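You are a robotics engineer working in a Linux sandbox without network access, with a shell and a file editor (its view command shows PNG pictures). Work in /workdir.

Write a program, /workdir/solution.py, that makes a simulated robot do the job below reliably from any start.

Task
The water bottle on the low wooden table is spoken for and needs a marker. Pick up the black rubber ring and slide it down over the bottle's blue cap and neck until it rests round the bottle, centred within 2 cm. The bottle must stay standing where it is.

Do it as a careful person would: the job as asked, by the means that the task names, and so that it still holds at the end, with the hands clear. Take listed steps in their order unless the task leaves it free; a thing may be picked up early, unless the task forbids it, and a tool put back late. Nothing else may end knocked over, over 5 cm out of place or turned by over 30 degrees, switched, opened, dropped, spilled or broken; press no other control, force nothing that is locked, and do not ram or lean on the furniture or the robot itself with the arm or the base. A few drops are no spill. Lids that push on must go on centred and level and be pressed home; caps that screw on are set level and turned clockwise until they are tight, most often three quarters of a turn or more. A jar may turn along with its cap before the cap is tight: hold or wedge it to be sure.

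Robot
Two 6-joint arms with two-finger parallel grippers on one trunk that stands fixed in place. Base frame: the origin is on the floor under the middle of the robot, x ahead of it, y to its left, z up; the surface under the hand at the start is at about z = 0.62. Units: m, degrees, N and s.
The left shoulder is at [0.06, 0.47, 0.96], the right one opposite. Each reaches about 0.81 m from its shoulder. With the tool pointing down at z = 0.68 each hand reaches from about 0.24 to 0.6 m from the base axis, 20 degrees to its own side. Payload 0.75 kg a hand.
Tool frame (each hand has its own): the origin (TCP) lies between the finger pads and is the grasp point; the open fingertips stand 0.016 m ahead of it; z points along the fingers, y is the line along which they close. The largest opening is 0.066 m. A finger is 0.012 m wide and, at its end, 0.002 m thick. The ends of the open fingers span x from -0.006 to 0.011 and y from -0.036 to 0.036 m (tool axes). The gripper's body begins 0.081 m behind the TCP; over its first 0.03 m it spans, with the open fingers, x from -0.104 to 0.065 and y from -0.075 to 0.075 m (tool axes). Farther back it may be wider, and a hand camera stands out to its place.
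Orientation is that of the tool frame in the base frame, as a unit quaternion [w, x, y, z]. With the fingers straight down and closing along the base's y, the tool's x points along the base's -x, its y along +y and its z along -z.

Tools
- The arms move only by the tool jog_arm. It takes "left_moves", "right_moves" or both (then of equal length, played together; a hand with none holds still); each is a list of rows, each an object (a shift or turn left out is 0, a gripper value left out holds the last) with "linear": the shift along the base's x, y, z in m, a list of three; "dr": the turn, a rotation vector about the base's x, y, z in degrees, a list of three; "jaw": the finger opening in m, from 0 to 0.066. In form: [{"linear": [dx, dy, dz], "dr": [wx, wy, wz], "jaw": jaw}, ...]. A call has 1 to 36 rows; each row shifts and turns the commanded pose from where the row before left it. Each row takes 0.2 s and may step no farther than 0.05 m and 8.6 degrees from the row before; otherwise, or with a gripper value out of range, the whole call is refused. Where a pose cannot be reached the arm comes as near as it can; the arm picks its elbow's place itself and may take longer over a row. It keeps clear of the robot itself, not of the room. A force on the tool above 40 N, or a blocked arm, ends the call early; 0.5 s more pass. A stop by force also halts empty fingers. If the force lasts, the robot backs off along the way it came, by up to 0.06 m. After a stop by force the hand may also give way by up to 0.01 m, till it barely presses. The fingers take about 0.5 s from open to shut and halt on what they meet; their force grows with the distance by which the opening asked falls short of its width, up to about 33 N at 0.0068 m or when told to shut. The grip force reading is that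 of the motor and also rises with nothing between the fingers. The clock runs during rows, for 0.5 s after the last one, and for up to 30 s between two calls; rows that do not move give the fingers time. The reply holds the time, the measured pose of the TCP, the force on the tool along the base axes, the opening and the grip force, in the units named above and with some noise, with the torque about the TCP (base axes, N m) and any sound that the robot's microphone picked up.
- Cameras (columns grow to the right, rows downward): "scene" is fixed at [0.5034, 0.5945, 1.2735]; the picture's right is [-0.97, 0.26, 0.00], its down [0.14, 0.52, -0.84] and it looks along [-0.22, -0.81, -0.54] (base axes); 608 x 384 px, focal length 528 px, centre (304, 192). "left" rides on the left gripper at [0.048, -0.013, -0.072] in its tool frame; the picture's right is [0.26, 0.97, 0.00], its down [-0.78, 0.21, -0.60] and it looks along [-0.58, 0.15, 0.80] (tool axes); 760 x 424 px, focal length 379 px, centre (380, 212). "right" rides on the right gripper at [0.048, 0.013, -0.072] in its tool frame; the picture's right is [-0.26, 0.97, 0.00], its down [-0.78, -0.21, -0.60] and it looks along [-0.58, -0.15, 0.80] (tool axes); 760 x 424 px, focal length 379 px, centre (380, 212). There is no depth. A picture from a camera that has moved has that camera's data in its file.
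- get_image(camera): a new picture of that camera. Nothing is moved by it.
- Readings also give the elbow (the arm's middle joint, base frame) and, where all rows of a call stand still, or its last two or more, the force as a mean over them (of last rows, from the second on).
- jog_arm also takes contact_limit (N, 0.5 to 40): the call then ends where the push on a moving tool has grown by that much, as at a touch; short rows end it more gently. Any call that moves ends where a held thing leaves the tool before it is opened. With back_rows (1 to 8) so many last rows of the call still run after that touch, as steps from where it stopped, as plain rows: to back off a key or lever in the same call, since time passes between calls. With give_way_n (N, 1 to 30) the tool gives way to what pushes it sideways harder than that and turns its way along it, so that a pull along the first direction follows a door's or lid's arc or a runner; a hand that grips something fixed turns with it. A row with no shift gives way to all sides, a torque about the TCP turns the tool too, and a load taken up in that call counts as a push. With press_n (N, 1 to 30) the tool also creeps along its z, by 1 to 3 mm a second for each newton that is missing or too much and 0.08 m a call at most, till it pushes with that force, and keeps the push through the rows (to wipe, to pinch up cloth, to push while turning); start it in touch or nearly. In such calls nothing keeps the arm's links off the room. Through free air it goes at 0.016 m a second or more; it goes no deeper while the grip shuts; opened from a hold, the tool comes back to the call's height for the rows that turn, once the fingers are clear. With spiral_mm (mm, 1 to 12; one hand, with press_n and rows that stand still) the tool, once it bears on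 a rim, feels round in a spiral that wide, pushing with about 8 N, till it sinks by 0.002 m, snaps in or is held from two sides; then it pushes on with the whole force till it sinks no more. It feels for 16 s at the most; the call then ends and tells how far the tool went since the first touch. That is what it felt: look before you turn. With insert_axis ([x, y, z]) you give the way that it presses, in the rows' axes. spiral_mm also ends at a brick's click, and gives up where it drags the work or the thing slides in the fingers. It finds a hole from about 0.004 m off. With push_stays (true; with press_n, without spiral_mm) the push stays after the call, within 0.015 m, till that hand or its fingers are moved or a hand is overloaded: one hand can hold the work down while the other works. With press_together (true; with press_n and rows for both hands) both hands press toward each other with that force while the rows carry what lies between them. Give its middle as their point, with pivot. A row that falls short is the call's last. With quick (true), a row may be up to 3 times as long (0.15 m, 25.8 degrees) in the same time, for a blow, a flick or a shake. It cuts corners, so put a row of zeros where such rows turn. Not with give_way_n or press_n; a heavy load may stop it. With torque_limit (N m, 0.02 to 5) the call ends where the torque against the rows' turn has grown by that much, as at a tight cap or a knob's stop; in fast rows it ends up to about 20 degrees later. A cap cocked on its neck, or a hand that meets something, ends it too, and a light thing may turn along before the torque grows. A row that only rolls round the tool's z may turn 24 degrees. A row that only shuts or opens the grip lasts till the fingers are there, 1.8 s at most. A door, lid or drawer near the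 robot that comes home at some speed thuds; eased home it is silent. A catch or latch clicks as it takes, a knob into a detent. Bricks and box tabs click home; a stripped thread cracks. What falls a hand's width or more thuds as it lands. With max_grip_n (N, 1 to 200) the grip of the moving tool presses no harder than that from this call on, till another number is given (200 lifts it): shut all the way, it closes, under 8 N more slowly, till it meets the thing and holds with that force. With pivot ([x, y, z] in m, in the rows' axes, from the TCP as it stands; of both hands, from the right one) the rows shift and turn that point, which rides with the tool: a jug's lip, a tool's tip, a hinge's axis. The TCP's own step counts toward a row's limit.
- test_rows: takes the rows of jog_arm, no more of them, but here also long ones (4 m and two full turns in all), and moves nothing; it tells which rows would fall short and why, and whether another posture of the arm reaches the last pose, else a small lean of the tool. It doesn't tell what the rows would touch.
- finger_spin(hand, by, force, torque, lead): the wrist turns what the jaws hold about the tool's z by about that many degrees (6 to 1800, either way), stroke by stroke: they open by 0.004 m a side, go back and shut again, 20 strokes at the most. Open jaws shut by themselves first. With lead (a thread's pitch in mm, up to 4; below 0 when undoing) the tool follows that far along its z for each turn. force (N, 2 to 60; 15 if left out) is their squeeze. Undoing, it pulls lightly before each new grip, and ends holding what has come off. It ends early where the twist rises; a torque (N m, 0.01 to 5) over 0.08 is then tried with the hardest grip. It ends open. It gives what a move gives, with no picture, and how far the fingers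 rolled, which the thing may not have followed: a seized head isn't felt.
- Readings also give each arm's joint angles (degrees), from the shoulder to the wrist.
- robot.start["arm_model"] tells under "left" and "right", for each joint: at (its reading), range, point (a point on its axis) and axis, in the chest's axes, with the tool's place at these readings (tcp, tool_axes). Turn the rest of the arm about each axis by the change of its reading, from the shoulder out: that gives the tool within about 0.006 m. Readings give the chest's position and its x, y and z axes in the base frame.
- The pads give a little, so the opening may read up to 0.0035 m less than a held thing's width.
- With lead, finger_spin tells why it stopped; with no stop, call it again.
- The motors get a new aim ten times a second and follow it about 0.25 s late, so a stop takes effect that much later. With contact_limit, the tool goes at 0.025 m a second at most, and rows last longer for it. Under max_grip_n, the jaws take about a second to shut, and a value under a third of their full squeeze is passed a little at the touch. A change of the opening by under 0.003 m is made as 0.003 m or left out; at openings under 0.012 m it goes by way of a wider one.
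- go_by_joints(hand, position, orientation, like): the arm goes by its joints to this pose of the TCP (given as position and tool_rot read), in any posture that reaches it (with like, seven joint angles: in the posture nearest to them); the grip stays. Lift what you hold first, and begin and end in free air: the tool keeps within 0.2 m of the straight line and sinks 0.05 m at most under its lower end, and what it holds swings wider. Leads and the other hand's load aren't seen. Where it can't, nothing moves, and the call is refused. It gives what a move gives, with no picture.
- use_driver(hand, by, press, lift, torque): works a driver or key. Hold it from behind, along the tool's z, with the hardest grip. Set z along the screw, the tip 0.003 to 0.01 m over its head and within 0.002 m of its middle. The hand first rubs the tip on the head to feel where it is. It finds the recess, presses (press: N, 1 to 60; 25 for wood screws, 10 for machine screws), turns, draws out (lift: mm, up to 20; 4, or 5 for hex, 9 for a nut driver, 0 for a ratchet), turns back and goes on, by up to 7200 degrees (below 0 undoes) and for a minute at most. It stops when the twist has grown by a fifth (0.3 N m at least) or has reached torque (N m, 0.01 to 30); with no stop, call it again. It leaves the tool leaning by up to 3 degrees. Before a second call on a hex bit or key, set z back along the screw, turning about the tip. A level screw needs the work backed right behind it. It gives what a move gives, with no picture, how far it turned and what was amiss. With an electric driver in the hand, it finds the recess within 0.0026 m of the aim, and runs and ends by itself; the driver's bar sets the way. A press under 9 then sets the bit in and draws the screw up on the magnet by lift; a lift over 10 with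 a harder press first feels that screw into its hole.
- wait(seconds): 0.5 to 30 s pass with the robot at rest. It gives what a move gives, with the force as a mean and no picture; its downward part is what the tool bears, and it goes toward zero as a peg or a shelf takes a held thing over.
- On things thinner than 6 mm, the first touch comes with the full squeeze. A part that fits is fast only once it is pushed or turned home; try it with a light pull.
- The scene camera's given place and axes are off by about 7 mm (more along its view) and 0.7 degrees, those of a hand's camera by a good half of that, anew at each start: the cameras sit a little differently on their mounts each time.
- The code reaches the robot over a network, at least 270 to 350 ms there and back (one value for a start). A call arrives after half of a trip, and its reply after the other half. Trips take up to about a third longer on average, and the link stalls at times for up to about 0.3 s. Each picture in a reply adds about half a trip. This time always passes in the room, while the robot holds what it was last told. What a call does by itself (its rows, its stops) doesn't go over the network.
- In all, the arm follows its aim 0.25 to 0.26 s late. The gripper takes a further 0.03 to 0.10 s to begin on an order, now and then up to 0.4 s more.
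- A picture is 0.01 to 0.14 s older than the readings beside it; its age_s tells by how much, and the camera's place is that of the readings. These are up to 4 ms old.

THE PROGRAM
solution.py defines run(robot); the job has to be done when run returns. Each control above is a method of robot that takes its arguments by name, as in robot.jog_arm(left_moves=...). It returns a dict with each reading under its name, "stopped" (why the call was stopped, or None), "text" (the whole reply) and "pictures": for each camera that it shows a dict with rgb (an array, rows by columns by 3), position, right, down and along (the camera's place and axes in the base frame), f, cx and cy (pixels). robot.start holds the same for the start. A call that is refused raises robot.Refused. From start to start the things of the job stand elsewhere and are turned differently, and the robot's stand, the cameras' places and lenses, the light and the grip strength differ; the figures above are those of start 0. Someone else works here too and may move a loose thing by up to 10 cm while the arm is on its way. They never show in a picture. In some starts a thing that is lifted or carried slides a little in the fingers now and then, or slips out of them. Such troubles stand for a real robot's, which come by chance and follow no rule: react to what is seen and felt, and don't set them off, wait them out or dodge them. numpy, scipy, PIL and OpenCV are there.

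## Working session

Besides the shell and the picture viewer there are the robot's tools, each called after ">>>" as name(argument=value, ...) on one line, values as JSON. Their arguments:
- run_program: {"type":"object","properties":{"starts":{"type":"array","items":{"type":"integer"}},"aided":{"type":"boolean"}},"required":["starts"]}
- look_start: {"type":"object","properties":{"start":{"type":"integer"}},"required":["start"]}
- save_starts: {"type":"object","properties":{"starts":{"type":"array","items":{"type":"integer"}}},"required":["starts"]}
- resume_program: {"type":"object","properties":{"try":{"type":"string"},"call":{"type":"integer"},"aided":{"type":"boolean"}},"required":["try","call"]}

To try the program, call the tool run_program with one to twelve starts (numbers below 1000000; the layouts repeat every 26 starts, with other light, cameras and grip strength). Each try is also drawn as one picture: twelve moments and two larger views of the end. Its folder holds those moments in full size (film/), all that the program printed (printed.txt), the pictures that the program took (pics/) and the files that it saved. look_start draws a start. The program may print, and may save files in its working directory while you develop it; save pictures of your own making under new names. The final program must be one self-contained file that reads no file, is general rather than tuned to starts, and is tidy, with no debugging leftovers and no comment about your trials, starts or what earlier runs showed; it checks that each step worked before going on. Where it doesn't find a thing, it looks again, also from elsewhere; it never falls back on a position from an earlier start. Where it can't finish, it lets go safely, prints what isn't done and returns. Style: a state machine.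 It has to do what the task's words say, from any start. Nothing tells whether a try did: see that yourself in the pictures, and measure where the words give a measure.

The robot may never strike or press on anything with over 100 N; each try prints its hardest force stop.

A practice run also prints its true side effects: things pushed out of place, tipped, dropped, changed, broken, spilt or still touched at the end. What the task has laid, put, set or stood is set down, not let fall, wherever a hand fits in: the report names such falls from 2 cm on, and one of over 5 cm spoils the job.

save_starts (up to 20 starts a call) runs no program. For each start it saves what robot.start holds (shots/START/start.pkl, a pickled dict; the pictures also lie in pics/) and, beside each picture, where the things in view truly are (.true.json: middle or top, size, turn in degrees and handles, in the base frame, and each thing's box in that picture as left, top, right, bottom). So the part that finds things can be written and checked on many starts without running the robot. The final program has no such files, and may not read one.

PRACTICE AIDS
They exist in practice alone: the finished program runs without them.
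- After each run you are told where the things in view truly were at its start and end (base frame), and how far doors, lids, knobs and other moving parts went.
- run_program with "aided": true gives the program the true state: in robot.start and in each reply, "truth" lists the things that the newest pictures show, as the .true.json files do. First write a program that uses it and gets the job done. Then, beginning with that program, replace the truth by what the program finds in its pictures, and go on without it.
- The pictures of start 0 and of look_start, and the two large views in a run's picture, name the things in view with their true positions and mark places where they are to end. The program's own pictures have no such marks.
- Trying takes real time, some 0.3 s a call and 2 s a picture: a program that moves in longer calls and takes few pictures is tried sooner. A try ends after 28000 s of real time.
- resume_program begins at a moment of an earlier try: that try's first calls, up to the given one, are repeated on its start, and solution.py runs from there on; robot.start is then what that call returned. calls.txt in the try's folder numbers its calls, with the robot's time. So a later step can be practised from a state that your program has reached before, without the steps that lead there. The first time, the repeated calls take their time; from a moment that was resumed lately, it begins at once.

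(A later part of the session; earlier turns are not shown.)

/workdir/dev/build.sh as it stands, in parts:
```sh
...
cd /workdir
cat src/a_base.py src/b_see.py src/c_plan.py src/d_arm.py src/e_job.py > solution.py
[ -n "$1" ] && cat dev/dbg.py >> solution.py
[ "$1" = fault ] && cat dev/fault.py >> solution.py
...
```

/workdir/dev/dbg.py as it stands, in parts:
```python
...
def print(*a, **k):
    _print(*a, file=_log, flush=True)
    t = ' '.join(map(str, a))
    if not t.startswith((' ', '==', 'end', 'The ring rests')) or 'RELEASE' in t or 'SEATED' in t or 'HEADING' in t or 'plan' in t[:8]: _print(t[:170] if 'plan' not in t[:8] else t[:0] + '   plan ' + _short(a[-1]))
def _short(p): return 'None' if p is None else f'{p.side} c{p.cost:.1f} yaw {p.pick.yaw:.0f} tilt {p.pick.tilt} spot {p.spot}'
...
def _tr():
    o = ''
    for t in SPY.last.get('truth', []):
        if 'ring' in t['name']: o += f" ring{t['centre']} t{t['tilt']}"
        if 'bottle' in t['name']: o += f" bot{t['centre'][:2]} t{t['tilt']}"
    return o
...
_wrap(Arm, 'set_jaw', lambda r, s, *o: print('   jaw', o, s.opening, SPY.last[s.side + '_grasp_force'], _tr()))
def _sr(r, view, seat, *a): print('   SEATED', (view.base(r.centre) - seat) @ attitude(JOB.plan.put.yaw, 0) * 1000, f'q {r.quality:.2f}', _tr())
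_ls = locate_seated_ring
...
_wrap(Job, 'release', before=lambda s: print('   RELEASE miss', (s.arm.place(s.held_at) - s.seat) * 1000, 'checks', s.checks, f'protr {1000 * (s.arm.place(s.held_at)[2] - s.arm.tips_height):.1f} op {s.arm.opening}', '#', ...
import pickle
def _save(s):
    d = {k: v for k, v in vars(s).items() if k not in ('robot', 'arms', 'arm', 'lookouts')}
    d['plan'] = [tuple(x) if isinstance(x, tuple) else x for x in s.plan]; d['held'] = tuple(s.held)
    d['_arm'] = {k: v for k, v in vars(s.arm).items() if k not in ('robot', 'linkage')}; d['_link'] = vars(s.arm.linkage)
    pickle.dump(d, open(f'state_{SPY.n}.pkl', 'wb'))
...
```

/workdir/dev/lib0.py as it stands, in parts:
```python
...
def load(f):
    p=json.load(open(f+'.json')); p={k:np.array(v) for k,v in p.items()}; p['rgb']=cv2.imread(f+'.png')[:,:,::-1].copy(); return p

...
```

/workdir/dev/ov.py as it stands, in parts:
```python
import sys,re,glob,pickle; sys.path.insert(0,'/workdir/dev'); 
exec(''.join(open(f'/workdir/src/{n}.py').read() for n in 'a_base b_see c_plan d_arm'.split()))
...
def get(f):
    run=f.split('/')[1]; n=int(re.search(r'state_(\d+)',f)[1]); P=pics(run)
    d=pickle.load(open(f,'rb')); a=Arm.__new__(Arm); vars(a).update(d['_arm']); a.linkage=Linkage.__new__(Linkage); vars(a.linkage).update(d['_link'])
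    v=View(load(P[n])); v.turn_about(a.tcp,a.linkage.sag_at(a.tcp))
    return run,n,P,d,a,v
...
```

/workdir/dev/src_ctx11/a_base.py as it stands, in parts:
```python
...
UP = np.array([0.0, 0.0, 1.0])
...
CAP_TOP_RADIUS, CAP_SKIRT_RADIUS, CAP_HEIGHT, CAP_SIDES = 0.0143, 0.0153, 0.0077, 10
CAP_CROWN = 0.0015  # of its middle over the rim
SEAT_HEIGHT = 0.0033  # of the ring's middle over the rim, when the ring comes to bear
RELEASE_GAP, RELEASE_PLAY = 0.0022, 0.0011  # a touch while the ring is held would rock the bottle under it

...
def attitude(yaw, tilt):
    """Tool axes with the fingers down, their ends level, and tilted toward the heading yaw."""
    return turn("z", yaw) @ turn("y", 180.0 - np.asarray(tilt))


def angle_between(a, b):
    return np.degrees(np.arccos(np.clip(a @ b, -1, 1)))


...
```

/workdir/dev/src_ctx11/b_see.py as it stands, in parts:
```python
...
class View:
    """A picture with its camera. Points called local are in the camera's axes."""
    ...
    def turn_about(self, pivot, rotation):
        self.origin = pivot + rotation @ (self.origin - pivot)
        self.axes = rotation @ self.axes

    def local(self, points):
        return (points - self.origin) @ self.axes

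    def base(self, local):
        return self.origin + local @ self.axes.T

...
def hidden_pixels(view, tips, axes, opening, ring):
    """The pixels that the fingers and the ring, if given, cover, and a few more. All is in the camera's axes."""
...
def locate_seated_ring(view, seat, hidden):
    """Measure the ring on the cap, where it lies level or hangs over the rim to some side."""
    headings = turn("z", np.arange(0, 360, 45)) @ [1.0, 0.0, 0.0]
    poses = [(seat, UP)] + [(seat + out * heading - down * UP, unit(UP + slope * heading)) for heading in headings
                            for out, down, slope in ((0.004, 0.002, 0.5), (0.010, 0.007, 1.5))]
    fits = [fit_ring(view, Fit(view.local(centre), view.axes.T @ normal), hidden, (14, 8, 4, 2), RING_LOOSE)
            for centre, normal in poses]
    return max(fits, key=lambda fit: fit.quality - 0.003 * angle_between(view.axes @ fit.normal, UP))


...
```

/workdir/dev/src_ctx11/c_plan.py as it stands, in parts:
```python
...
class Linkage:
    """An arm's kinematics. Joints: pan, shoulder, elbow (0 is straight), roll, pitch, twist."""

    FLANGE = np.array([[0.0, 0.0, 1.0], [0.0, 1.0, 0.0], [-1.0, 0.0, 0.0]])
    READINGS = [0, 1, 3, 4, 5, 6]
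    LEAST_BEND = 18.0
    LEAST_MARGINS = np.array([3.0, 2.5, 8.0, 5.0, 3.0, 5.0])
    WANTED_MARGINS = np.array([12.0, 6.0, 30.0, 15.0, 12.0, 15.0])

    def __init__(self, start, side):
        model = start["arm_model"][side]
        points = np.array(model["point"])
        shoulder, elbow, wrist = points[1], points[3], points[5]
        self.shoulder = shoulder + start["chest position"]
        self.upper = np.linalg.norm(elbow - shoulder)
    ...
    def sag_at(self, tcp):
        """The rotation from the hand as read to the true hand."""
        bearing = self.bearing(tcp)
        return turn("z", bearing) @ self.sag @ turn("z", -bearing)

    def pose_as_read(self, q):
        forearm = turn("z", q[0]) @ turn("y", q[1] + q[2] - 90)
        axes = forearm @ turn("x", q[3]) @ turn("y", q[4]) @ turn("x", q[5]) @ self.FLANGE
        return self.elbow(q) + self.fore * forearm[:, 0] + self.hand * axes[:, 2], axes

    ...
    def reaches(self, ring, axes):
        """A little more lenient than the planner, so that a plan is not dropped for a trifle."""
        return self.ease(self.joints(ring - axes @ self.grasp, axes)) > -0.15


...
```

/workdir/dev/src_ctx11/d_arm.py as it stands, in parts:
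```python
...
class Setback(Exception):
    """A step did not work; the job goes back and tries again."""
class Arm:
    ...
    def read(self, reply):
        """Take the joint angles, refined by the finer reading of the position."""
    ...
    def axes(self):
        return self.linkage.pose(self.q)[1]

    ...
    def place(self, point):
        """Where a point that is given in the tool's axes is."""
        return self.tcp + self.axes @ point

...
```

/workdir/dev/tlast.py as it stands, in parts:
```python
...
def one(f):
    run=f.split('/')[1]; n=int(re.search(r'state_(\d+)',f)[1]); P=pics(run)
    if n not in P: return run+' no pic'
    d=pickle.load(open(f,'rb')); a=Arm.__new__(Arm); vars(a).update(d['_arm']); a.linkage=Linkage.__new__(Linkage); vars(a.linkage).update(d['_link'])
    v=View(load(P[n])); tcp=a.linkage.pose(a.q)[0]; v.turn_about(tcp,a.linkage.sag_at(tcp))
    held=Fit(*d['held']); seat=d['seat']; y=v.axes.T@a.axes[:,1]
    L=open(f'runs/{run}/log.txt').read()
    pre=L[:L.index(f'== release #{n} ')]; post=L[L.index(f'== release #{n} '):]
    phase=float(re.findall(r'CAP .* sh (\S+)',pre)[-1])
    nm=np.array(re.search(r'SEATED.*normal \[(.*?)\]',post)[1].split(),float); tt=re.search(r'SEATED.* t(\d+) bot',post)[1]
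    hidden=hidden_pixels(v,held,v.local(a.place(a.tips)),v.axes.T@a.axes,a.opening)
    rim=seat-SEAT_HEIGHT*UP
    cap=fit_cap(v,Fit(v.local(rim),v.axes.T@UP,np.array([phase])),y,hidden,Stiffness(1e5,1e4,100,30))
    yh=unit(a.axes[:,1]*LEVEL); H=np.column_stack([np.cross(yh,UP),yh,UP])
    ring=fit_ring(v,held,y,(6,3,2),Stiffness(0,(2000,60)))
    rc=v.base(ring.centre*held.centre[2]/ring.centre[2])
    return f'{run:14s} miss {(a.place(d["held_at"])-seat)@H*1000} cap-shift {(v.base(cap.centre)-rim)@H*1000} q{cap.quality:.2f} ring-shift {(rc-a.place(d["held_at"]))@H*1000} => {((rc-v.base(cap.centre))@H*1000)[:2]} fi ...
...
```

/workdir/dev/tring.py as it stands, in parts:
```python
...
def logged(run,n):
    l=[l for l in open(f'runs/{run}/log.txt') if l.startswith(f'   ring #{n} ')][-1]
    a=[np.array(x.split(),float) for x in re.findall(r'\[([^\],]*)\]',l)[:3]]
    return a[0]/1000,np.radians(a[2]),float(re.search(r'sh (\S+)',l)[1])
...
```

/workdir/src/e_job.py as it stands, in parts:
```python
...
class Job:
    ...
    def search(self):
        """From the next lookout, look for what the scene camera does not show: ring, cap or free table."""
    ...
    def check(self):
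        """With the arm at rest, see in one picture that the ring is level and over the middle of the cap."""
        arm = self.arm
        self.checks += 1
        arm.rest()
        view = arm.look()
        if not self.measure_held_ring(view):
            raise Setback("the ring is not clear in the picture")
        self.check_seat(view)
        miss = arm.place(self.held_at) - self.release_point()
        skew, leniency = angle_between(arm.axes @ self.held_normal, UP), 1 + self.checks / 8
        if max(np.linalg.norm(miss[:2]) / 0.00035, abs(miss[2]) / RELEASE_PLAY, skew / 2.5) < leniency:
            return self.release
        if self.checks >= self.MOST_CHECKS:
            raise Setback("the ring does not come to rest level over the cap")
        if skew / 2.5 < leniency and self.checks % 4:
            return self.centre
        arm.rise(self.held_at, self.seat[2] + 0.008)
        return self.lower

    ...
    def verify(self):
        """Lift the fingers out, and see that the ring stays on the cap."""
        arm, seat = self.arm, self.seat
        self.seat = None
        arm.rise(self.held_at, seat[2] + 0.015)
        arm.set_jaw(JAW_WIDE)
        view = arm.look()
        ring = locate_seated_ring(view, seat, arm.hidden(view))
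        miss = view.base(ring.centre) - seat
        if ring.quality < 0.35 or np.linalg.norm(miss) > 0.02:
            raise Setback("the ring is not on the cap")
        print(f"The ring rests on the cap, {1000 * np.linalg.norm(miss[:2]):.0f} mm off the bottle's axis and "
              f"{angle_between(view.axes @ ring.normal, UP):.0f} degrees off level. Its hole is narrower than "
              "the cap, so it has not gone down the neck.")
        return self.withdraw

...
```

>>> resume_program(try="123_start2019", call=131, aided=true)

```text
start 2019: the program ran to its end; ended at 244 s after 9 calls; force stops 0; side effects: none; picture: runs/131_start2019/film.png
truly, at the start (base frame, m): rubber sealing ring middle [0.402, -0.145, 0.623], turned 146.0 degrees; water bottle middle [0.505, 0.045, 0.733], turned 62.0 degrees; copper washer middle [0.504, -0.25, 0.622], turned 90.0 degrees
truly, at the end (base frame, m): rubber sealing ring middle [0.503, 0.048, 0.847], turned -143.0 degrees; water bottle middle [0.505, 0.045, 0.733], turned 62.0 degrees; copper washer middle [0.504, -0.25, 0.622], turned 90.0 degrees
[-41.62  54.14  51.83   0.09  53.15 -15.3 ] [-0.41 -0.32 -1.15  1.35  0.5  -1.13]
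still [ 0.2  -0.1   3.12] [-0.02  0.03 -0.01 -0.   -0.02  0.  ] [-3.1, 2.4, -1.8] [-0.02, -0.14, -0.03] 0.0059 229.2  ring[0.505, 0.046, 0.852] t2 bot[0.505, 0.045] t0
jaw [0.36 1.08 3.55] [-0.02 -0.04  0.01  0.39  0.02 -0.1 ] [9.0, -6.0, -0.6] [0.01, 0.15, -0.03] 0.016 231.1  ring[0.503, 0.048, 0.846] t27 bot[0.505, 0.045] t0
clock: 231.1
left_position: [0.5149, 0.0675, 0.8703]
left_tool_rot: [0.162, 0.224, 0.957, -0.083]
left_ft_force: [9.0, -6.0, -0.6]
left_mean force: [6.28, -4.98, -0.81]
left_ft_torque: [0.01, 0.15, -0.03]
left_opening: 0.016
left_grasp_force: 0.0
left_joint angles: [41.6, 42.9, 0.0, 63.1, -0.5, 53.2, 15.4]
left_elbow: [0.2449, 0.3049, 1.1387]
right_position: [0.3319, -0.8432, 0.9892]
right_tool_rot: [0.01, 0.454, 0.891, 0.006]
right_ft_force: [-9.3, 14.3, -4.8]
right_mean force: [-9.59, 13.64, -5.06]
right_ft_torque: [-0.32, -0.14, 0.03]
right_opening: 0.03
right_grasp_force: 0.1
right_joint angles: [-54.4, 20.5, 0.0, 75.4, 1.2, 83.4, -0.6]
right_elbow: [0.1541, -0.601, 1.2199]
left joints allow a turn about the tool's z of: [190.0, -160.0]
chest position: [0.0001, 0.0001, 0.96]
chest axes: [[1.0, 0.0, 0.0], [0.0, 1.0, 0.0], [0.0, 0.0, 1.0]]
still [0.36 1.08 3.55] [-0.02 -0.04  0.01  0.39  0.02 -0.1 ] [8.7, -6.7, -0.6] [0.03, 0.14, -0.05] 0.016 232.1  ring[0.503, 0.048, 0.846] t27 bot[0.505, 0.045] t0
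still [0.36 1.08 3.55] [-0.02 -0.04  0.01  0.39  0.02 -0.1 ] [8.4, -7.7, -0.3] [0.01, 0.16, -0.05] 0.016 233.2  ring[0.503, 0.048, 0.846] t27 bot[0.505, 0.045] t0
jaw [0.37 0.93 3.55] [-0.04 -0.04  0.01  0.39  0.03 -0.1 ] [7.7, -6.4, -0.2] [0.1, 0.0, -0.03] 0.0199 235.2  ring[0.503, 0.048, 0.847] t26 bot[0.505, 0.045] t0
jaw [0.29 0.83 3.57] [-0.02 -0.03  0.01  0.3   0.02 -0.1 ] [7.2, -5.2, -0.3] [0.09, 0.02, -0.04] 0.016 237.1  ring[0.503, 0.048, 0.847] t26 bot[0.505, 0.045] t0
jaw [0.3  0.52 3.59] [-0.02 -0.03  0.01  0.2   0.02 -0.1 ] [6.1, -5.9, -0.6] [0.13, -0.03, 0.0] 0.0199 239.1  ring[0.503, 0.048, 0.847] t26 bot[0.505, 0.045] t0
jaw [0.27 1.31 3.54] [-0.03 -0.03  0.    0.49  0.01 -0.2 ] [8.6, -7.2, 0.9] [0.02, 0.19, -0.03] 0.0109 241.2  ring[0.503, 0.048, 0.847] t26 bot[0.505, 0.045] t0
jaw [0.33 1.21 3.56] [-0.01 -0.04  0.01  0.4   0.02 -0.2 ] [6.9, -6.1, 1.1] [0.13, 0.02, -0.02] 0.016 243.4  ring[0.503, 0.048, 0.847] t26 bot[0.505, 0.045] t0
END  ring[0.503, 0.048, 0.847] t26 bot[0.505, 0.045] t0
```

>>> resume_program(try="123_start2029", call=74, aided=true)

```text
start 2029: the program ran to its end; ended at 126 s after 9 calls; force stops 0; side effects: none; picture: runs/132_start2029/film.png
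truly, at the start (base frame, m): rubber sealing ring middle [0.355, -0.058, 0.623], turned 73.0 degrees; water bottle middle [0.524, 0.057, 0.733], turned 72.0 degrees
truly, at the end (base frame, m): rubber sealing ring middle [0.524, 0.06, 0.848], turned 74.0 degrees; water bottle middle [0.524, 0.057, 0.733], turned 72.0 degrees
[-40.99  55.13  50.89   1.7   49.79   0.4 ] [-0.38 -0.63 -0.85  1.41  0.26 -1.29]
still [-0.07  0.47  2.04] [ 0.01 -0.02  0.01  0.    0.01  0.  ] [-3.8, 4.6, -3.2] [-0.25, -0.31, -0.01] 0.0049 112.6  ring[0.524, 0.057, 0.851] t2 bot[0.524, 0.057] t0
jaw [0.23 0.94 1.81] [ 0.02 -0.    0.    0.11  0.1   0.  ] [-2.6, 2.7, -2.7] [-0.26, -0.18, 0.0] 0.016 114.2  ring[0.524, 0.06, 0.848] t19 bot[0.524, 0.057] t0
clock: 114.2
left_position: [0.5322, 0.0665, 0.8699]
left_tool_rot: [0.202, 0.352, 0.912, -0.059]
left_ft_force: [-2.6, 2.7, -2.7]
left_mean force: [-3.51, 3.65, -3.01]
left_ft_torque: [-0.26, -0.18, 0.0]
left_opening: 0.016
left_grasp_force: 0.0
left_joint angles: [41.0, 43.9, 0.0, 62.1, -1.8, 49.9, -0.4]
left_elbow: [0.25, 0.305, 1.1349]
right_position: [0.3304, -0.8408, 0.9803]
right_tool_rot: [-0.005, 0.452, 0.892, 0.011]
right_ft_force: [-10.4, 15.6, -4.5]
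right_mean force: [-10.66, 15.57, -4.94]
right_ft_torque: [-0.16, -0.01, 0.02]
right_opening: 0.0661
right_grasp_force: 0.1
right_joint angles: [-54.3, 21.5, 0.0, 75.7, 0.8, 84.0, -0.6]
right_elbow: [0.157, -0.6039, 1.217]
left joints allow a turn about the tool's z of: [170.0, -170.0]
chest position: [0.0002, -0.0001, 0.9601]
chest axes: [[1.0, 0.0, 0.0], [0.0, 1.0, 0.0], [0.0, 0.0, 1.0]]
still [0.16 0.87 1.91] [ 0.01 -0.01 -0.01  0.1   0.1   0.  ] [-3.0, 3.5, -2.8] [-0.27, -0.17, -0.02] 0.016 115.2  ring[0.524, 0.06, 0.848] t19 bot[0.524, 0.057] t0
still [0.16 0.87 1.91] [ 0.01 -0.01 -0.01  0.1   0.1   0.  ] [-3.2, 3.2, -3.0] [-0.27, -0.19, 0.02] 0.016 116.3  ring[0.524, 0.06, 0.848] t19 bot[0.524, 0.057] t0
jaw [0.86 0.21 1.68] [ 0.01 -0.01 -0.   -0.1   0.3   0.  ] [-8.5, 8.2, -4.6] [-0.23, -0.35, -0.03] 0.0201 118.1  ring[0.524, 0.06, 0.848] t19 bot[0.524, 0.057] t0
jaw [-0.17  0.53  2.05] [ 0.01 -0.01 -0.    0.    0.   -0.1 ] [10.2, -8.5, 0.2] [0.21, 0.36, -0.02] 0.0171 120.1  ring[0.524, 0.06, 0.848] t19 bot[0.524, 0.057] t0
jaw [0.1  1.   1.91] [ 0.   -0.01 -0.01  0.2   0.09 -0.2 ] [-6.2, 6.0, -3.7] [-0.34, -0.22, -0.01] 0.0201 121.9  ring[0.524, 0.06, 0.848] t19 bot[0.524, 0.057] t0
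jaw [-0.21  0.82  2.03] [ 0.01 -0.01 -0.    0.1  -0.   -0.2 ] [10.6, -8.7, 0.6] [0.21, 0.41, 0.01] 0.0129 124.1  ring[0.524, 0.06, 0.848] t19 bot[0.524, 0.057] t0
jaw [0.72 0.1  1.7 ] [ 0.   -0.02  0.03 -0.1   0.23 -0.2 ] [-8.8, 8.5, -5.1] [-0.18, -0.36, -0.04] 0.016 125.9  ring[0.524, 0.06, 0.848] t19 bot[0.524, 0.057] t0
END  ring[0.524, 0.06, 0.848] t19 bot[0.524, 0.057] t0
```

```bash
cd /workdir && cat shots/0/pics/000_scene.true.json | head -c 1500; echo; cat > dev/dirs.py <<'E'
import sys,re,glob,json,numpy as np
def turn(start):
    for f in glob.glob(f'shots/{start%26}/pics/*.true.json'):
        d=json.load(open(f)); d=d if isinstance(d,list) else list(d.values())[0] if 'things' not in d else d['things']
        for t in d:
            if 'bottle' in t['name']: return [v for k,v in t.items() if 'turn' in k or 'yaw' in k][0]
for f in sorted(glob.glob('runs/*/log.txt')):
    L=open(f).read(); st=int(re.search(r'start(\d+)',f)[1])
    for m in re.finditer(r'== verify.*?ring\[(.*?)\] t(\d+) bot\[(.*?)\] t(\d+)',L):
        pl=re.findall(r"side='(\w+)'.*?put=Approach\(cost=.*?yaw=np.float64\((.*?)\), tilt=np.float64\((.*?)\)",L[:m.start()])
        r=np.array(eval(m[1])); b=np.array(eval(m[3])); d=(r[:2]-b)*1000
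        if pl and int(m[2])>=10 and np.hypot(*d)>1.5 and r[2]>.8:
            a=np.degrees(np.arctan2(d[1],d[0])); w=lambda x:(x+180)%360-180
            print(f.split('/')[1],pl[-1][0][0],'tilt',pl[-1][2],'t',m[2],f'd {np.hypot(*d):.1f} rel bottle {w(a-(turn(st) or np.nan)):.0f} rel cam {w(a-float(pl[-1][1])-180):.0f}')
E
python3 dev/dirs.py
```

```text
{"time_s": 0.0, "things": [{"name": "rubber sealing ring", "centre": [0.362, 0.0, 0.623], "size": [0.036, 0.036, 0.005], "yaw": 124.0, "tilt": 0, "foot_top_z": [0.62, 0.625], "box": [286, 314, 308, 331]}, {"name": "water bottle", "centre": [0.513, 0.015, 0.733], "size": [0.06, 0.057, 0.227], "yaw": -29.0, "tilt": 0, "foot_top_z": [0.62, 0.847], "box": [176, 228, 225, 364]}, {"name": "copper washer", "centre": [0.399, -0.187, 0.622], "size": [0.032, 0.032, 0.003], "yaw": 45.0, "tilt": 0, "foot_top_z": [0.62, 0.623], "box": [245, 250, 262, 261]}]}
027_start4 l tilt -15.0 t 63 d 12.1 rel bottle 44 rel cam -13
029_start3 l tilt 2.5 t 20 d 5.0 rel bottle -9 rel cam -102
029_start8 l tilt 10.0 t 11 d 3.0 rel bottle -14 rel cam 91
030_start12 l tilt 2.5 t 21 d 2.8 rel bottle -73 rel cam -176
030_start14 l tilt 15.0 t 28 d 4.1 rel bottle 71 rel cam 53
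030_start15 l tilt 0.0 t 10 d 2.0 rel bottle 123 rel cam -62
031_start17 l tilt 17.5 t 17 d 2.2 rel bottle 56 rel cam -21
031_start18 l tilt 12.5 t 17 d 2.2 rel bottle -52 rel cam -176
031_start20 l tilt 12.5 t 64 d 12.5 rel bottle 43 rel cam 12
031_start21 r tilt -27.5 t 15 d 3.2 rel bottle -140 rel cam -46
031_start22 l tilt -25.0 t 18 d 4.1 rel bottle -174 rel cam -89
031_start24 l tilt 2.5 t 14 d 2.0 rel bottle 16 rel cam -164
031_start25 l tilt 0.0 t 13 d 2.2 rel bottle 18 rel cam -65
032_start1 l tilt 22.5 t 12 d 2.8 rel bottle 63 rel cam -5
032_start12 l tilt 2.5 t 18 d 2.0 rel bottle -118 rel cam 139
032_start14 l tilt 15.0 t 22 d 3.6 rel bottle -67 rel cam -84
039_start135 l tilt 7.5 t 12 d 2.0 rel bottle -81 rel cam -50
039_start57 l tilt 0.0 t 21 d 4.5 rel bottle -108 rel cam -77
039_start98 l tilt 10.0 t 17 d 2.2 rel bottle 99 rel cam 68
040_start109 l tilt 5.0 t 20 d 3.2 rel bottle 27 rel cam 59
040_start26 l tilt 25.0 t 25 d 4.0 rel bottle -61 rel cam 136
040_start27 l tilt 25.0 t 10 d 2.8 rel bottle 63 rel cam -3
040_start28 l tilt -30.0 t 25 d 4.2 rel bottle -160 rel cam 47
040_start33 l tilt -22.5 t 10 d 2.2 rel bottle 123 rel cam -70
040_start83 l tilt -22.5 t 17 d 2.2 rel bottle -54 rel cam 67
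045_start63 l tilt 7.5 t 13 d 2.0 rel bottle -156 rel cam -170
045_start65 r tilt 2.5 t 13 d 3.2 rel bottle 168 rel cam 11
045_start71 r tilt 25.0 t 17 d 2.2 rel bottle -143 rel cam -127
045_start75 l tilt -2.5 t 15 d 3.2 rel bottle -109 rel cam -166
057_start2002 l tilt 22.5 t 80 d 16.6 rel bottle -4 rel cam -167
057_start2004 l tilt -30.0 t 11 d 2.2 rel bottle 92 rel cam -122
057_start2006 l tilt -17.5 t 43 d 7.1 rel bottle -152 rel cam 152
057_start2008 l tilt -2.5 t 11 d 2.8 rel bottle 39 rel cam -93
057_start2009 l tilt 15.0 t 16 d 2.2 rel bottle -57 rel cam 110
057_start2011 l tilt 7.5 t 21 d 3.2 rel bottle -62 rel cam 149
057_start2013 l tilt 7.5 t 10 d 2.0 rel bottle 114 rel cam 102
058_start2014 l tilt 0.0 t 14 d 2.8 rel bottle 17 rel cam -87
058_start2016 l tilt 15.0 t 10 d 2.2 rel bottle -150 rel cam -166
058_start2017 l tilt 17.5 t 21 d 3.0 rel bottle -147 rel cam 27
058_start2019 l tilt 20.0 t 27 d 3.6 rel bottle 63 rel cam -12
058_start2022 l tilt 10.0 t 162 d 3.0 rel bottle -108 rel cam -139
058_start2023 r tilt -25.0 t 10 d 2.2 rel bottle 121 rel cam -144
058_start2027 l tilt -2.5 t 14 d 2.2 rel bottle 72 rel cam -11
100_start2002 l tilt 22.5 t 65 d 11.7 rel bottle 49 rel cam -115
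101_start2002 l tilt 22.5 t 32 d 4.2 rel bottle 74 rel cam -90
101_start2003 l tilt 25.0 t 27 d 4.0 rel bottle -72 rel cam -139
104_start2014 l tilt -2.5 t 41 d 9.4 rel bottle 4 rel cam -100
104_start2015 r tilt 0.0 t 25 d 3.6 rel bottle -28 rel cam 174
122_start2013 l tilt 7.5 t 14 d 2.2 rel bottle -3 rel cam -14
122_start2019 l tilt 20.0 t 15 d 2.8 rel bottle 74 rel cam -16
123_start2014 l tilt -2.5 t 55 d 8.1 rel bottle 2 rel cam -102
123_start2019 l tilt 20.0 t 27 d 3.6 rel bottle 63 rel cam -28
123_start2029 l tilt 22.5 t 14 d 2.0 rel bottle 18 rel cam -48
```

```bash
cd /workdir && python3 - <<'E'
def sub(p,a,b):
    s=open(p).read(); assert s.count(a)==1,(p,a,s.count(a)); open(p,'w').write(s.replace(a,b))
sub('src/a_base.py','RELEASE_GAP, RELEASE_PLAY = 0.0022, 0.0011  # a touch while the ring is held would rock the bottle under it',
 'RELEASE_GAP, RELEASE_PLAY = 0.0024, 0.001  # a touch while the ring is held would rock the bottle under it')
sub('src/a_base.py','CAP_CROWN = 0.0015  #','CAP_CROWN = 0.0018  #')
sub('src/c_plan.py','np.array([3.0, 2.5, 8.0,','np.array([3.0, 1.7, 8.0,')
sub('src/c_plan.py','axes)) > -0.15','axes)) > -0.12')
sub('src/b_see.py','''    return max(fits, key=lambda fit: fit.quality - 0.003 * angle_between(view.axes @ fit.normal, UP))
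''','''    fits = [fit for fit in fits if fit.quality > 0.35 and np.linalg.norm(view.base(fit.centre) - seat) < 0.02]
    return max(fits, key=lambda fit: fit.quality - 0.003 * angle_between(view.axes @ fit.normal, UP), default=None)
''')
sub('src/b_see.py','hangs over the rim to some side."""','hangs over the rim to some side. Or None."""')
sub('src/e_job.py','''        if max(np.linalg.norm(miss[:2]) / 0.00035, abs(miss[2]) / RELEASE_PLAY, skew / 2.5) < leniency:
            return self.release
''','''        centred = max(np.linalg.norm(miss[:2]) / 0.00035, miss[2] / RELEASE_PLAY, skew / 2.5) < leniency
        if centred and miss[2] > -1.1 * RELEASE_PLAY:
            return self.release
''')
s=open('src/e_job.py').read()
old=s[s.index("        miss = view.base(ring.centre) - seat\n        if ring.quality < 0.35"):s.index("        return self.withdraw")]
sub('src/e_job.py',old,'''        if ring is None:
            raise Setback("the ring is not on the cap")
        miss, skew = view.base(ring.centre) - seat, angle_between(view.axes @ ring.normal, UP)
        print("The ring rests on the cap," if skew < 40 else "Not done: the ring hangs on the cap's rim,",
              f"{1000 * np.linalg.norm(miss[:2]):.0f} mm off the bottle's axis and {skew:.0f} degrees off level.")
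        print("The ring has not gone down the neck: its hole is narrower than the cap.")
''')
sub('dev/dbg.py',"def _sr(r, view, seat, *a): print('   SEATED', (view","def _sr(r, view, seat, *a): print('   SEATED None', _tr()) if r is None else print('   SEATED', f'skew {angle_between(view.axes @ r.normal, UP):.0f}', (view")
sub('dev/dbg.py',"import pickle\n","import pickle\n_wrap(Job, 'verify', before=lambda s: print('   JOLT', (s.arm.place(s.held_at) - _rel[0]) @ attitude(s.plan.put.yaw, 0) * 1000, 'miss', (_rel[0] - s.seat) @ attitude(s.plan.put.yaw, 0) * 1000))\n_rel = [0]\n_wrap(Job, 'release', before=lambda s: _rel.__setitem__(0, s.arm.place(s.held_at)))\n")
sub('dev/dbg.py',"'The ring rests')) or 'RELEASE' in t or 'SEATED' in t or 'HEADING' in t or 'plan' in t[:8]","'The ring rests', 'The ring has not')) or 'RELEASE' in t or 'SEATED' in t")
E
sh dev/build.sh dev && echo ok
cat > dev/tseat.py <<'E'
import sys; sys.path.insert(0,'/workdir/dev')
from ov import *
def t(f):
    run,n,P,d,a,v0=get(f)
    L=open(f'runs/{run}/log.txt').read()
    k=min(x for x in P if x>n); v=View(load(P[k]))
    r0=View(load(P[n])); tcp0,ax0=a.linkage.pose_as_read(a.q); tcp=v.base(r0.local(tcp0)); v.turn_about(tcp,a.linkage.sag_at(tcp))
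    hid=hidden_pixels(v,v0.local(a.place(a.tips)),v0.axes.T@a.axes,0.066,None)
    r=locate_seated_ring(v,d['seat'],hid)
    tr=re.search(r'SEATED.*(ring\[.*?\] t\d+)',L[L.index(f'== release #{n} '):])[1]
    return run,tr,None if r is None else (round(r.quality,2),round(angle_between(v.axes@r.normal,UP)),(v.base(r.centre)-d['seat'])*1000)
from multiprocessing import Pool
with Pool(6) as p:
    for o in p.map(t,sys.argv[1:]): print(*o)
E
python3 dev/tseat.py runs/12[23]_*/state_*.pkl
```

```text
ok
122_start2002 ring[0.513, 0.015, 0.849] t2 (np.float64(0.78), 2, array([ 0.52,  0.20, -0.33]))
122_start2005 ring[0.446, 0.127, 0.849] t1 (np.float64(0.96), 2, array([ 0.16, -0.06, -0.72]))
122_start2012 ring[0.497, 0.063, 0.849] t4 (np.float64(0.96), 2, array([ 0.17, -0.57,  0.48]))
122_start2013 ring[0.418, 0.411, 0.849] t14 (np.float64(0.82), 13, array([-1.07,  0.75, -1.08]))
122_start2015 ring[0.333, -0.001, 0.849] t1 (np.float64(0.61), 0, array([ 0.40,  0.45,  0.41]))
122_start2016 ring[0.496, 0.101, 0.849] t1 (np.float64(0.92), 2, array([-0.31,  0.45, -0.38]))
122_start2017 ring[0.394, 0.292, 0.849] t3 (np.float64(0.97), 3, array([ 0.81, -0.50,  0.10]))
122_start2018 ring[0.457, 0.088, 0.849] t1 (np.float64(0.96), 1, array([-0.21,  0.11, -0.15]))
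122_start2019 ring[0.503, 0.047, 0.849] t15 (np.float64(0.71), 14, array([-1.63,  1.48, -0.26]))
122_start2020 ring[0.557, 0.182, 0.849] t0 (np.float64(0.91), 1, array([-0.26, -0.31, -0.46]))
122_start2021 ring[0.343, 0.125, 0.849] t4 (np.float64(0.66), 4, array([-0.07,  0.60,  0.84]))
123_start2013 ring[0.42, 0.41, 0.849] t1 (np.float64(0.93), 1, array([ 0.08, -0.73,  0.07]))
123_start2014 ring[0.335, 0.186, 0.84] t67 (np.float64(0.51), 67, array([10.80,  6.98, -7.95]))
123_start2017 ring[0.393, 0.293, 0.849] t1 (np.float64(0.94), 2, array([ 0.11,  0.58, -0.07]))
123_start2019 ring[0.503, 0.048, 0.847] t27 (np.float64(0.65), 27, array([-1.86,  2.93, -2.61]))
123_start2022 ring[0.499, 0.094, 0.849] t1 (np.float64(0.89), 1, array([-0.24, -0.26,  0.54]))
123_start2023 ring[0.449, -0.1, 0.849] t5 (np.float64(0.89), 2, array([-0.05, -1.50,  0.86]))
123_start2024 ring[0.473, 0.005, 0.848] t8 (np.float64(0.65), 9, array([-0.26, -0.45, -2.11]))
123_start2025 ring[0.303, 0.318, 0.849] t2 (np.float64(0.9), 1, array([-0.11, -0.40,  0.42]))
123_start2026 ring[0.412, 0.364, 0.849] t2 (np.float64(0.87), 1, array([ 0.51, -0.65,  0.45]))
123_start2028 ring[0.513, 0.015, 0.849] t1 (np.float64(0.81), 1, array([ 0.10, -0.02, -0.19]))
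123_start2029 ring[0.524, 0.059, 0.848] t14 (np.float64(0.76), 14, array([ 0.28,  1.18, -1.62]))
```

>>> run_program(starts=[2014,2027,2030,2031,2032,2033,2034,2035,2036,2037,2038,2039], aided=true)

```text
start 2014: the program ran to its end; ended at 146 s after 93 calls; force stops 0; side effects: none; picture: runs/133_start2014/film.png
truly, at the start (base frame, m): rubber sealing ring middle [0.4, 0.089, 0.623], turned 18.0 degrees; water bottle middle [0.324, 0.18, 0.733], turned 28.0 degrees; copper washer middle [0.462, -0.2, 0.622], turned 90.0 degrees
truly, at the end (base frame, m): rubber sealing ring middle [0.323, 0.18, 0.849], turned -8.0 degrees; water bottle middle [0.324, 0.18, 0.733], turned 28.0 degrees; napkin middle [0.349, 0.9, 0.622], its own corners [[0.479, 0.839, 0.621], [0.477, 0.845, 0.622], [0.471, 0.841, 0.623], [0.469, 0.837, 0.624]], 26% lying open
   RELEASE miss [-0.35  0.2   2.52] checks 3 protr 2.2 op 0.0066 # 86
   SEATED skew 3 [ 0.62 -0.78  0.15] q 0.87  ring[0.323, 0.18, 0.849] t4 bot[0.324, 0.18] t0

start 2027: the program ran to its end; ended at 262 s after 142 calls; force stops 0; side effects: none; picture: runs/133_start2027/film.png
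truly, at the start (base frame, m): rubber sealing ring middle [0.569, -0.138, 0.623], turned 132.0 degrees; water bottle middle [0.301, 0.151, 0.733], turned 45.0 degrees; copper washer middle [0.46, -0.242, 0.622], turned 90.0 degrees
truly, at the end (base frame, m): rubber sealing ring middle [0.301, 0.151, 0.849], turned 179.0 degrees; water bottle middle [0.301, 0.151, 0.733], turned 45.0 degrees
   RELEASE miss [-0.02 -0.37  1.93] checks 1 protr 1.9 op 0.0061 # 135
   SEATED skew 1 [-0.2  -0.62  0.07] q 0.82  ring[0.301, 0.151, 0.849] t0 bot[0.301, 0.151] t0

start 2030: the program ran to its end; ended at 156 s after 95 calls; force stops 0; side effects: none; picture: runs/133_start2030/film.png
truly, at the start (base frame, m): rubber sealing ring middle [0.339, 0.007, 0.623], turned 46.0 degrees; water bottle middle [0.361, -0.1, 0.733], turned 115.0 degrees; copper washer middle [0.52, 0.11, 0.622], turned -135.0 degrees
truly, at the end (base frame, m): rubber sealing ring middle [0.361, -0.101, 0.849], turned 74.0 degrees; water bottle middle [0.361, -0.1, 0.733], turned 115.0 degrees
   RELEASE miss [-0.23  0.27  2.21] checks 2 protr 1.7 op 0.0053 # 86
   SEATED skew 2 [ 0.13  0.18 -1.33] q 0.71  ring[0.361, -0.101, 0.849] t2 bot[0.361, -0.1] t0

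start 2031: the program ran to its end; ended at 247 s after 142 calls; force stops 0; side effects: none; picture: runs/133_start2031/film.png
truly, at the start (base frame, m): rubber sealing ring middle [0.256, -0.238, 0.623], turned -103.0 degrees; water bottle middle [0.446, 0.127, 0.733], turned 46.0 degrees
truly, at the end (base frame, m): rubber sealing ring middle [0.447, 0.127, 0.849], turned -127.0 degrees; water bottle middle [0.446, 0.127, 0.733], turned 46.0 degrees; napkin middle [0.449, 0.8, 0.622], its own corners [[0.579, 0.74, 0.621], [0.577, 0.746, 0.622], [0.571, 0.741, 0.623], [0.568, 0.737, 0.624]], 26% lying open
   RELEASE miss [-0.    0.13  3.16] checks 2 protr 2.1 op 0.0065 # 135
   SEATED skew 2 [-0.32  0.21 -0.74] q 0.91  ring[0.447, 0.127, 0.849] t3 bot[0.446, 0.127] t0

start 2032: the program ran to its end; ended at 109 s after 65 calls; force stops 0; side effects: none; picture: runs/133_start2032/film.png
truly, at the start (base frame, m): rubber sealing ring middle [0.312, 0.096, 0.623], turned -128.0 degrees; water bottle middle [0.281, 0.175, 0.733], turned 70.0 degrees; copper washer middle [0.41, -0.077, 0.622], turned 90.0 degrees
truly, at the end (base frame, m): rubber sealing ring middle [0.281, 0.175, 0.849], turned -146.0 degrees; water bottle middle [0.281, 0.175, 0.733], turned 70.0 degrees
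   RELEASE miss [0.16 0.17 2.4 ] checks 1 protr 0.4 op 0.0053 # 58
   SEATED skew 2 [ 0.37 -0.05 -0.14] q 0.72  ring[0.281, 0.175, 0.849] t1 bot[0.281, 0.175] t0

start 2033: the program ran to its end; ended at 203 s after 111 calls; force stops 0; side effects: none; picture: runs/133_start2033/film.png
truly, at the start (base frame, m): rubber sealing ring middle [0.381, -0.137, 0.623], turned -128.0 degrees; water bottle middle [0.462, 0.117, 0.733], turned 171.0 degrees; copper washer middle [0.516, -0.25, 0.622], turned 90.0 degrees
truly, at the end (base frame, m): rubber sealing ring middle [0.462, 0.117, 0.849], turned -100.0 degrees; water bottle middle [0.462, 0.117, 0.733], turned 171.0 degrees; napkin middle [0.399, 0.85, 0.622], its own corners [[0.529, 0.789, 0.621], [0.527, 0.795, 0.622], [0.521, 0.791, 0.623], [0.519, 0.787, 0.624]], 26% lying open
   RELEASE miss [-0.08 -0.07  2.45] checks 3 protr 1.9 op 0.0068 # 104
   SEATED skew 1 [-0.3  -0.23 -0.23] q 0.93  ring[0.462, 0.117, 0.849] t2 bot[0.462, 0.117] t0

start 2034: the program ran to its end; ended at 132 s after 77 calls; force stops 0; side effects: none; picture: runs/133_start2034/film.png
truly, at the start (base frame, m): rubber sealing ring middle [0.474, 0.153, 0.623], turned 143.0 degrees; water bottle middle [0.397, 0.176, 0.733], turned 6.0 degrees
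truly, at the end (base frame, m): rubber sealing ring middle [0.397, 0.176, 0.849], turned 80.0 degrees; water bottle middle [0.397, 0.176, 0.733], turned 6.0 degrees; napkin middle [0.399, 0.85, 0.622], its own corners [[0.529, 0.79, 0.621], [0.527, 0.796, 0.622], [0.521, 0.791, 0.623], [0.518, 0.787, 0.624]], 26% lying open
   RELEASE miss [ 0.21 -0.31  3.33] checks 1 protr 1.6 op 0.0061 # 70
   SEATED skew 0 [-0.4   0.05 -0.57] q 0.74  ring[0.397, 0.176, 0.849] t2 bot[0.397, 0.176] t0

start 2035: the program ran to its end; ended at 120 s after 73 calls; force stops 0; side effects: none; picture: runs/133_start2035/film.png
truly, at the start (base frame, m): rubber sealing ring middle [0.418, 0.02, 0.623], turned -10.0 degrees; water bottle middle [0.319, 0.191, 0.733], turned -60.0 degrees
truly, at the end (base frame, m): rubber sealing ring middle [0.32, 0.19, 0.849], turned -19.0 degrees; water bottle middle [0.319, 0.191, 0.733], turned -60.0 degrees; napkin middle [0.449, 0.9, 0.622], its own corners [[0.579, 0.84, 0.621], [0.577, 0.846, 0.622], [0.571, 0.841, 0.623], [0.568, 0.837, 0.624]], 26% lying open
   RELEASE miss [ 0.22 -0.33  2.74] checks 2 protr 1.8 op 0.0064 # 66
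   SEATED skew 6 [-0.78 -0.38  0.08] q 0.89  ring[0.32, 0.19, 0.849] t6 bot[0.319, 0.191] t0

start 2036: the program ran to its end; ended at 236 s after 137 calls; force stops 0; side effects: none; picture: runs/133_start2036/film.png
truly, at the start (base frame, m): rubber sealing ring middle [0.347, -0.076, 0.623], turned -61.0 degrees; water bottle middle [0.273, 0.249, 0.733], turned -76.0 degrees; copper washer middle [0.41, -0.186, 0.622], turned 90.0 degrees
truly, at the end (base frame, m): rubber sealing ring middle [0.272, 0.249, 0.849], turned -65.0 degrees; water bottle middle [0.273, 0.249, 0.733], turned -77.0 degrees; napkin middle [0.349, 0.8, 0.622], its own corners [[0.479, 0.739, 0.621], [0.477, 0.745, 0.622], [0.471, 0.741, 0.623], [0.469, 0.737, 0.624]], 26% lying open
   RELEASE miss [-0.09  0.27  1.76] checks 2 protr 1.0 op 0.0065 # 130
   SEATED skew 3 [-0.09 -0.79 -0.4 ] q 0.88  ring[0.272, 0.249, 0.849] t3 bot[0.273, 0.249] t0

start 2037: the program ran to its end; ended at 98 s after 53 calls; force stops 0; side effects: none; picture: runs/133_start2037/film.png
truly, at the start (base frame, m): rubber sealing ring middle [0.35, 0.002, 0.623], turned 135.0 degrees; water bottle middle [0.4, 0.184, 0.733], turned -10.0 degrees; copper washer middle [0.332, -0.2, 0.622], turned 90.0 degrees
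truly, at the end (base frame, m): rubber sealing ring middle [0.4, 0.184, 0.849], turned 129.0 degrees; water bottle middle [0.4, 0.184, 0.733], turned -10.0 degrees
   RELEASE miss [-0.15  0.09  1.73] checks 1 protr 1.4 op 0.0062 # 46
   SEATED skew 1 [ 0.2  -0.55 -0.4 ] q 0.89  ring[0.4, 0.184, 0.849] t1 bot[0.4, 0.184] t0

start 2038: the program ran to its end; ended at 326 s after 182 calls; force stops 0; side effects: none; picture: runs/133_start2038/film.png
truly, at the start (base frame, m): rubber sealing ring middle [0.446, -0.115, 0.623], turned 89.0 degrees; water bottle middle [0.498, 0.064, 0.733], turned 103.0 degrees; copper washer middle [0.51, -0.188, 0.622], turned 90.0 degrees
truly, at the end (base frame, m): rubber sealing ring middle [0.497, 0.065, 0.849], turned 133.0 degrees; water bottle middle [0.498, 0.064, 0.733], turned 103.0 degrees
   RELEASE miss [-0.12  0.31  2.8 ] checks 3 protr 0.5 op 0.0058 # 175
   SEATED skew 3 [ 0.44 -0.02  0.63] q 0.81  ring[0.497, 0.065, 0.849] t3 bot[0.498, 0.064] t0

start 2039: the program ran to its end; ended at 144 s after 87 calls; force stops 0; side effects: none; picture: runs/133_start2039/film.png
truly, at the start (base frame, m): rubber sealing ring middle [0.346, 0.005, 0.623], turned 155.0 degrees; water bottle middle [0.42, 0.41, 0.733], turned 156.0 degrees; copper washer middle [0.46, -0.076, 0.622], turned 90.0 degrees
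truly, at the end (base frame, m): rubber sealing ring middle [0.42, 0.41, 0.849], turned -168.0 degrees; water bottle middle [0.42, 0.41, 0.733], turned 157.0 degrees; napkin middle [0.399, 0.9, 0.622], its own corners [[0.529, 0.839, 0.621], [0.527, 0.845, 0.622], [0.521, 0.841, 0.623], [0.519, 0.837, 0.624]], 26% lying open
   RELEASE miss [-0.16 -0.06  1.67] checks 2 protr 1.0 op 0.0061 # 80
   SEATED skew 1 [-0.24 -0.56 -0.03] q 0.90  ring[0.42, 0.41, 0.849] t1 bot[0.42, 0.41] t0
```

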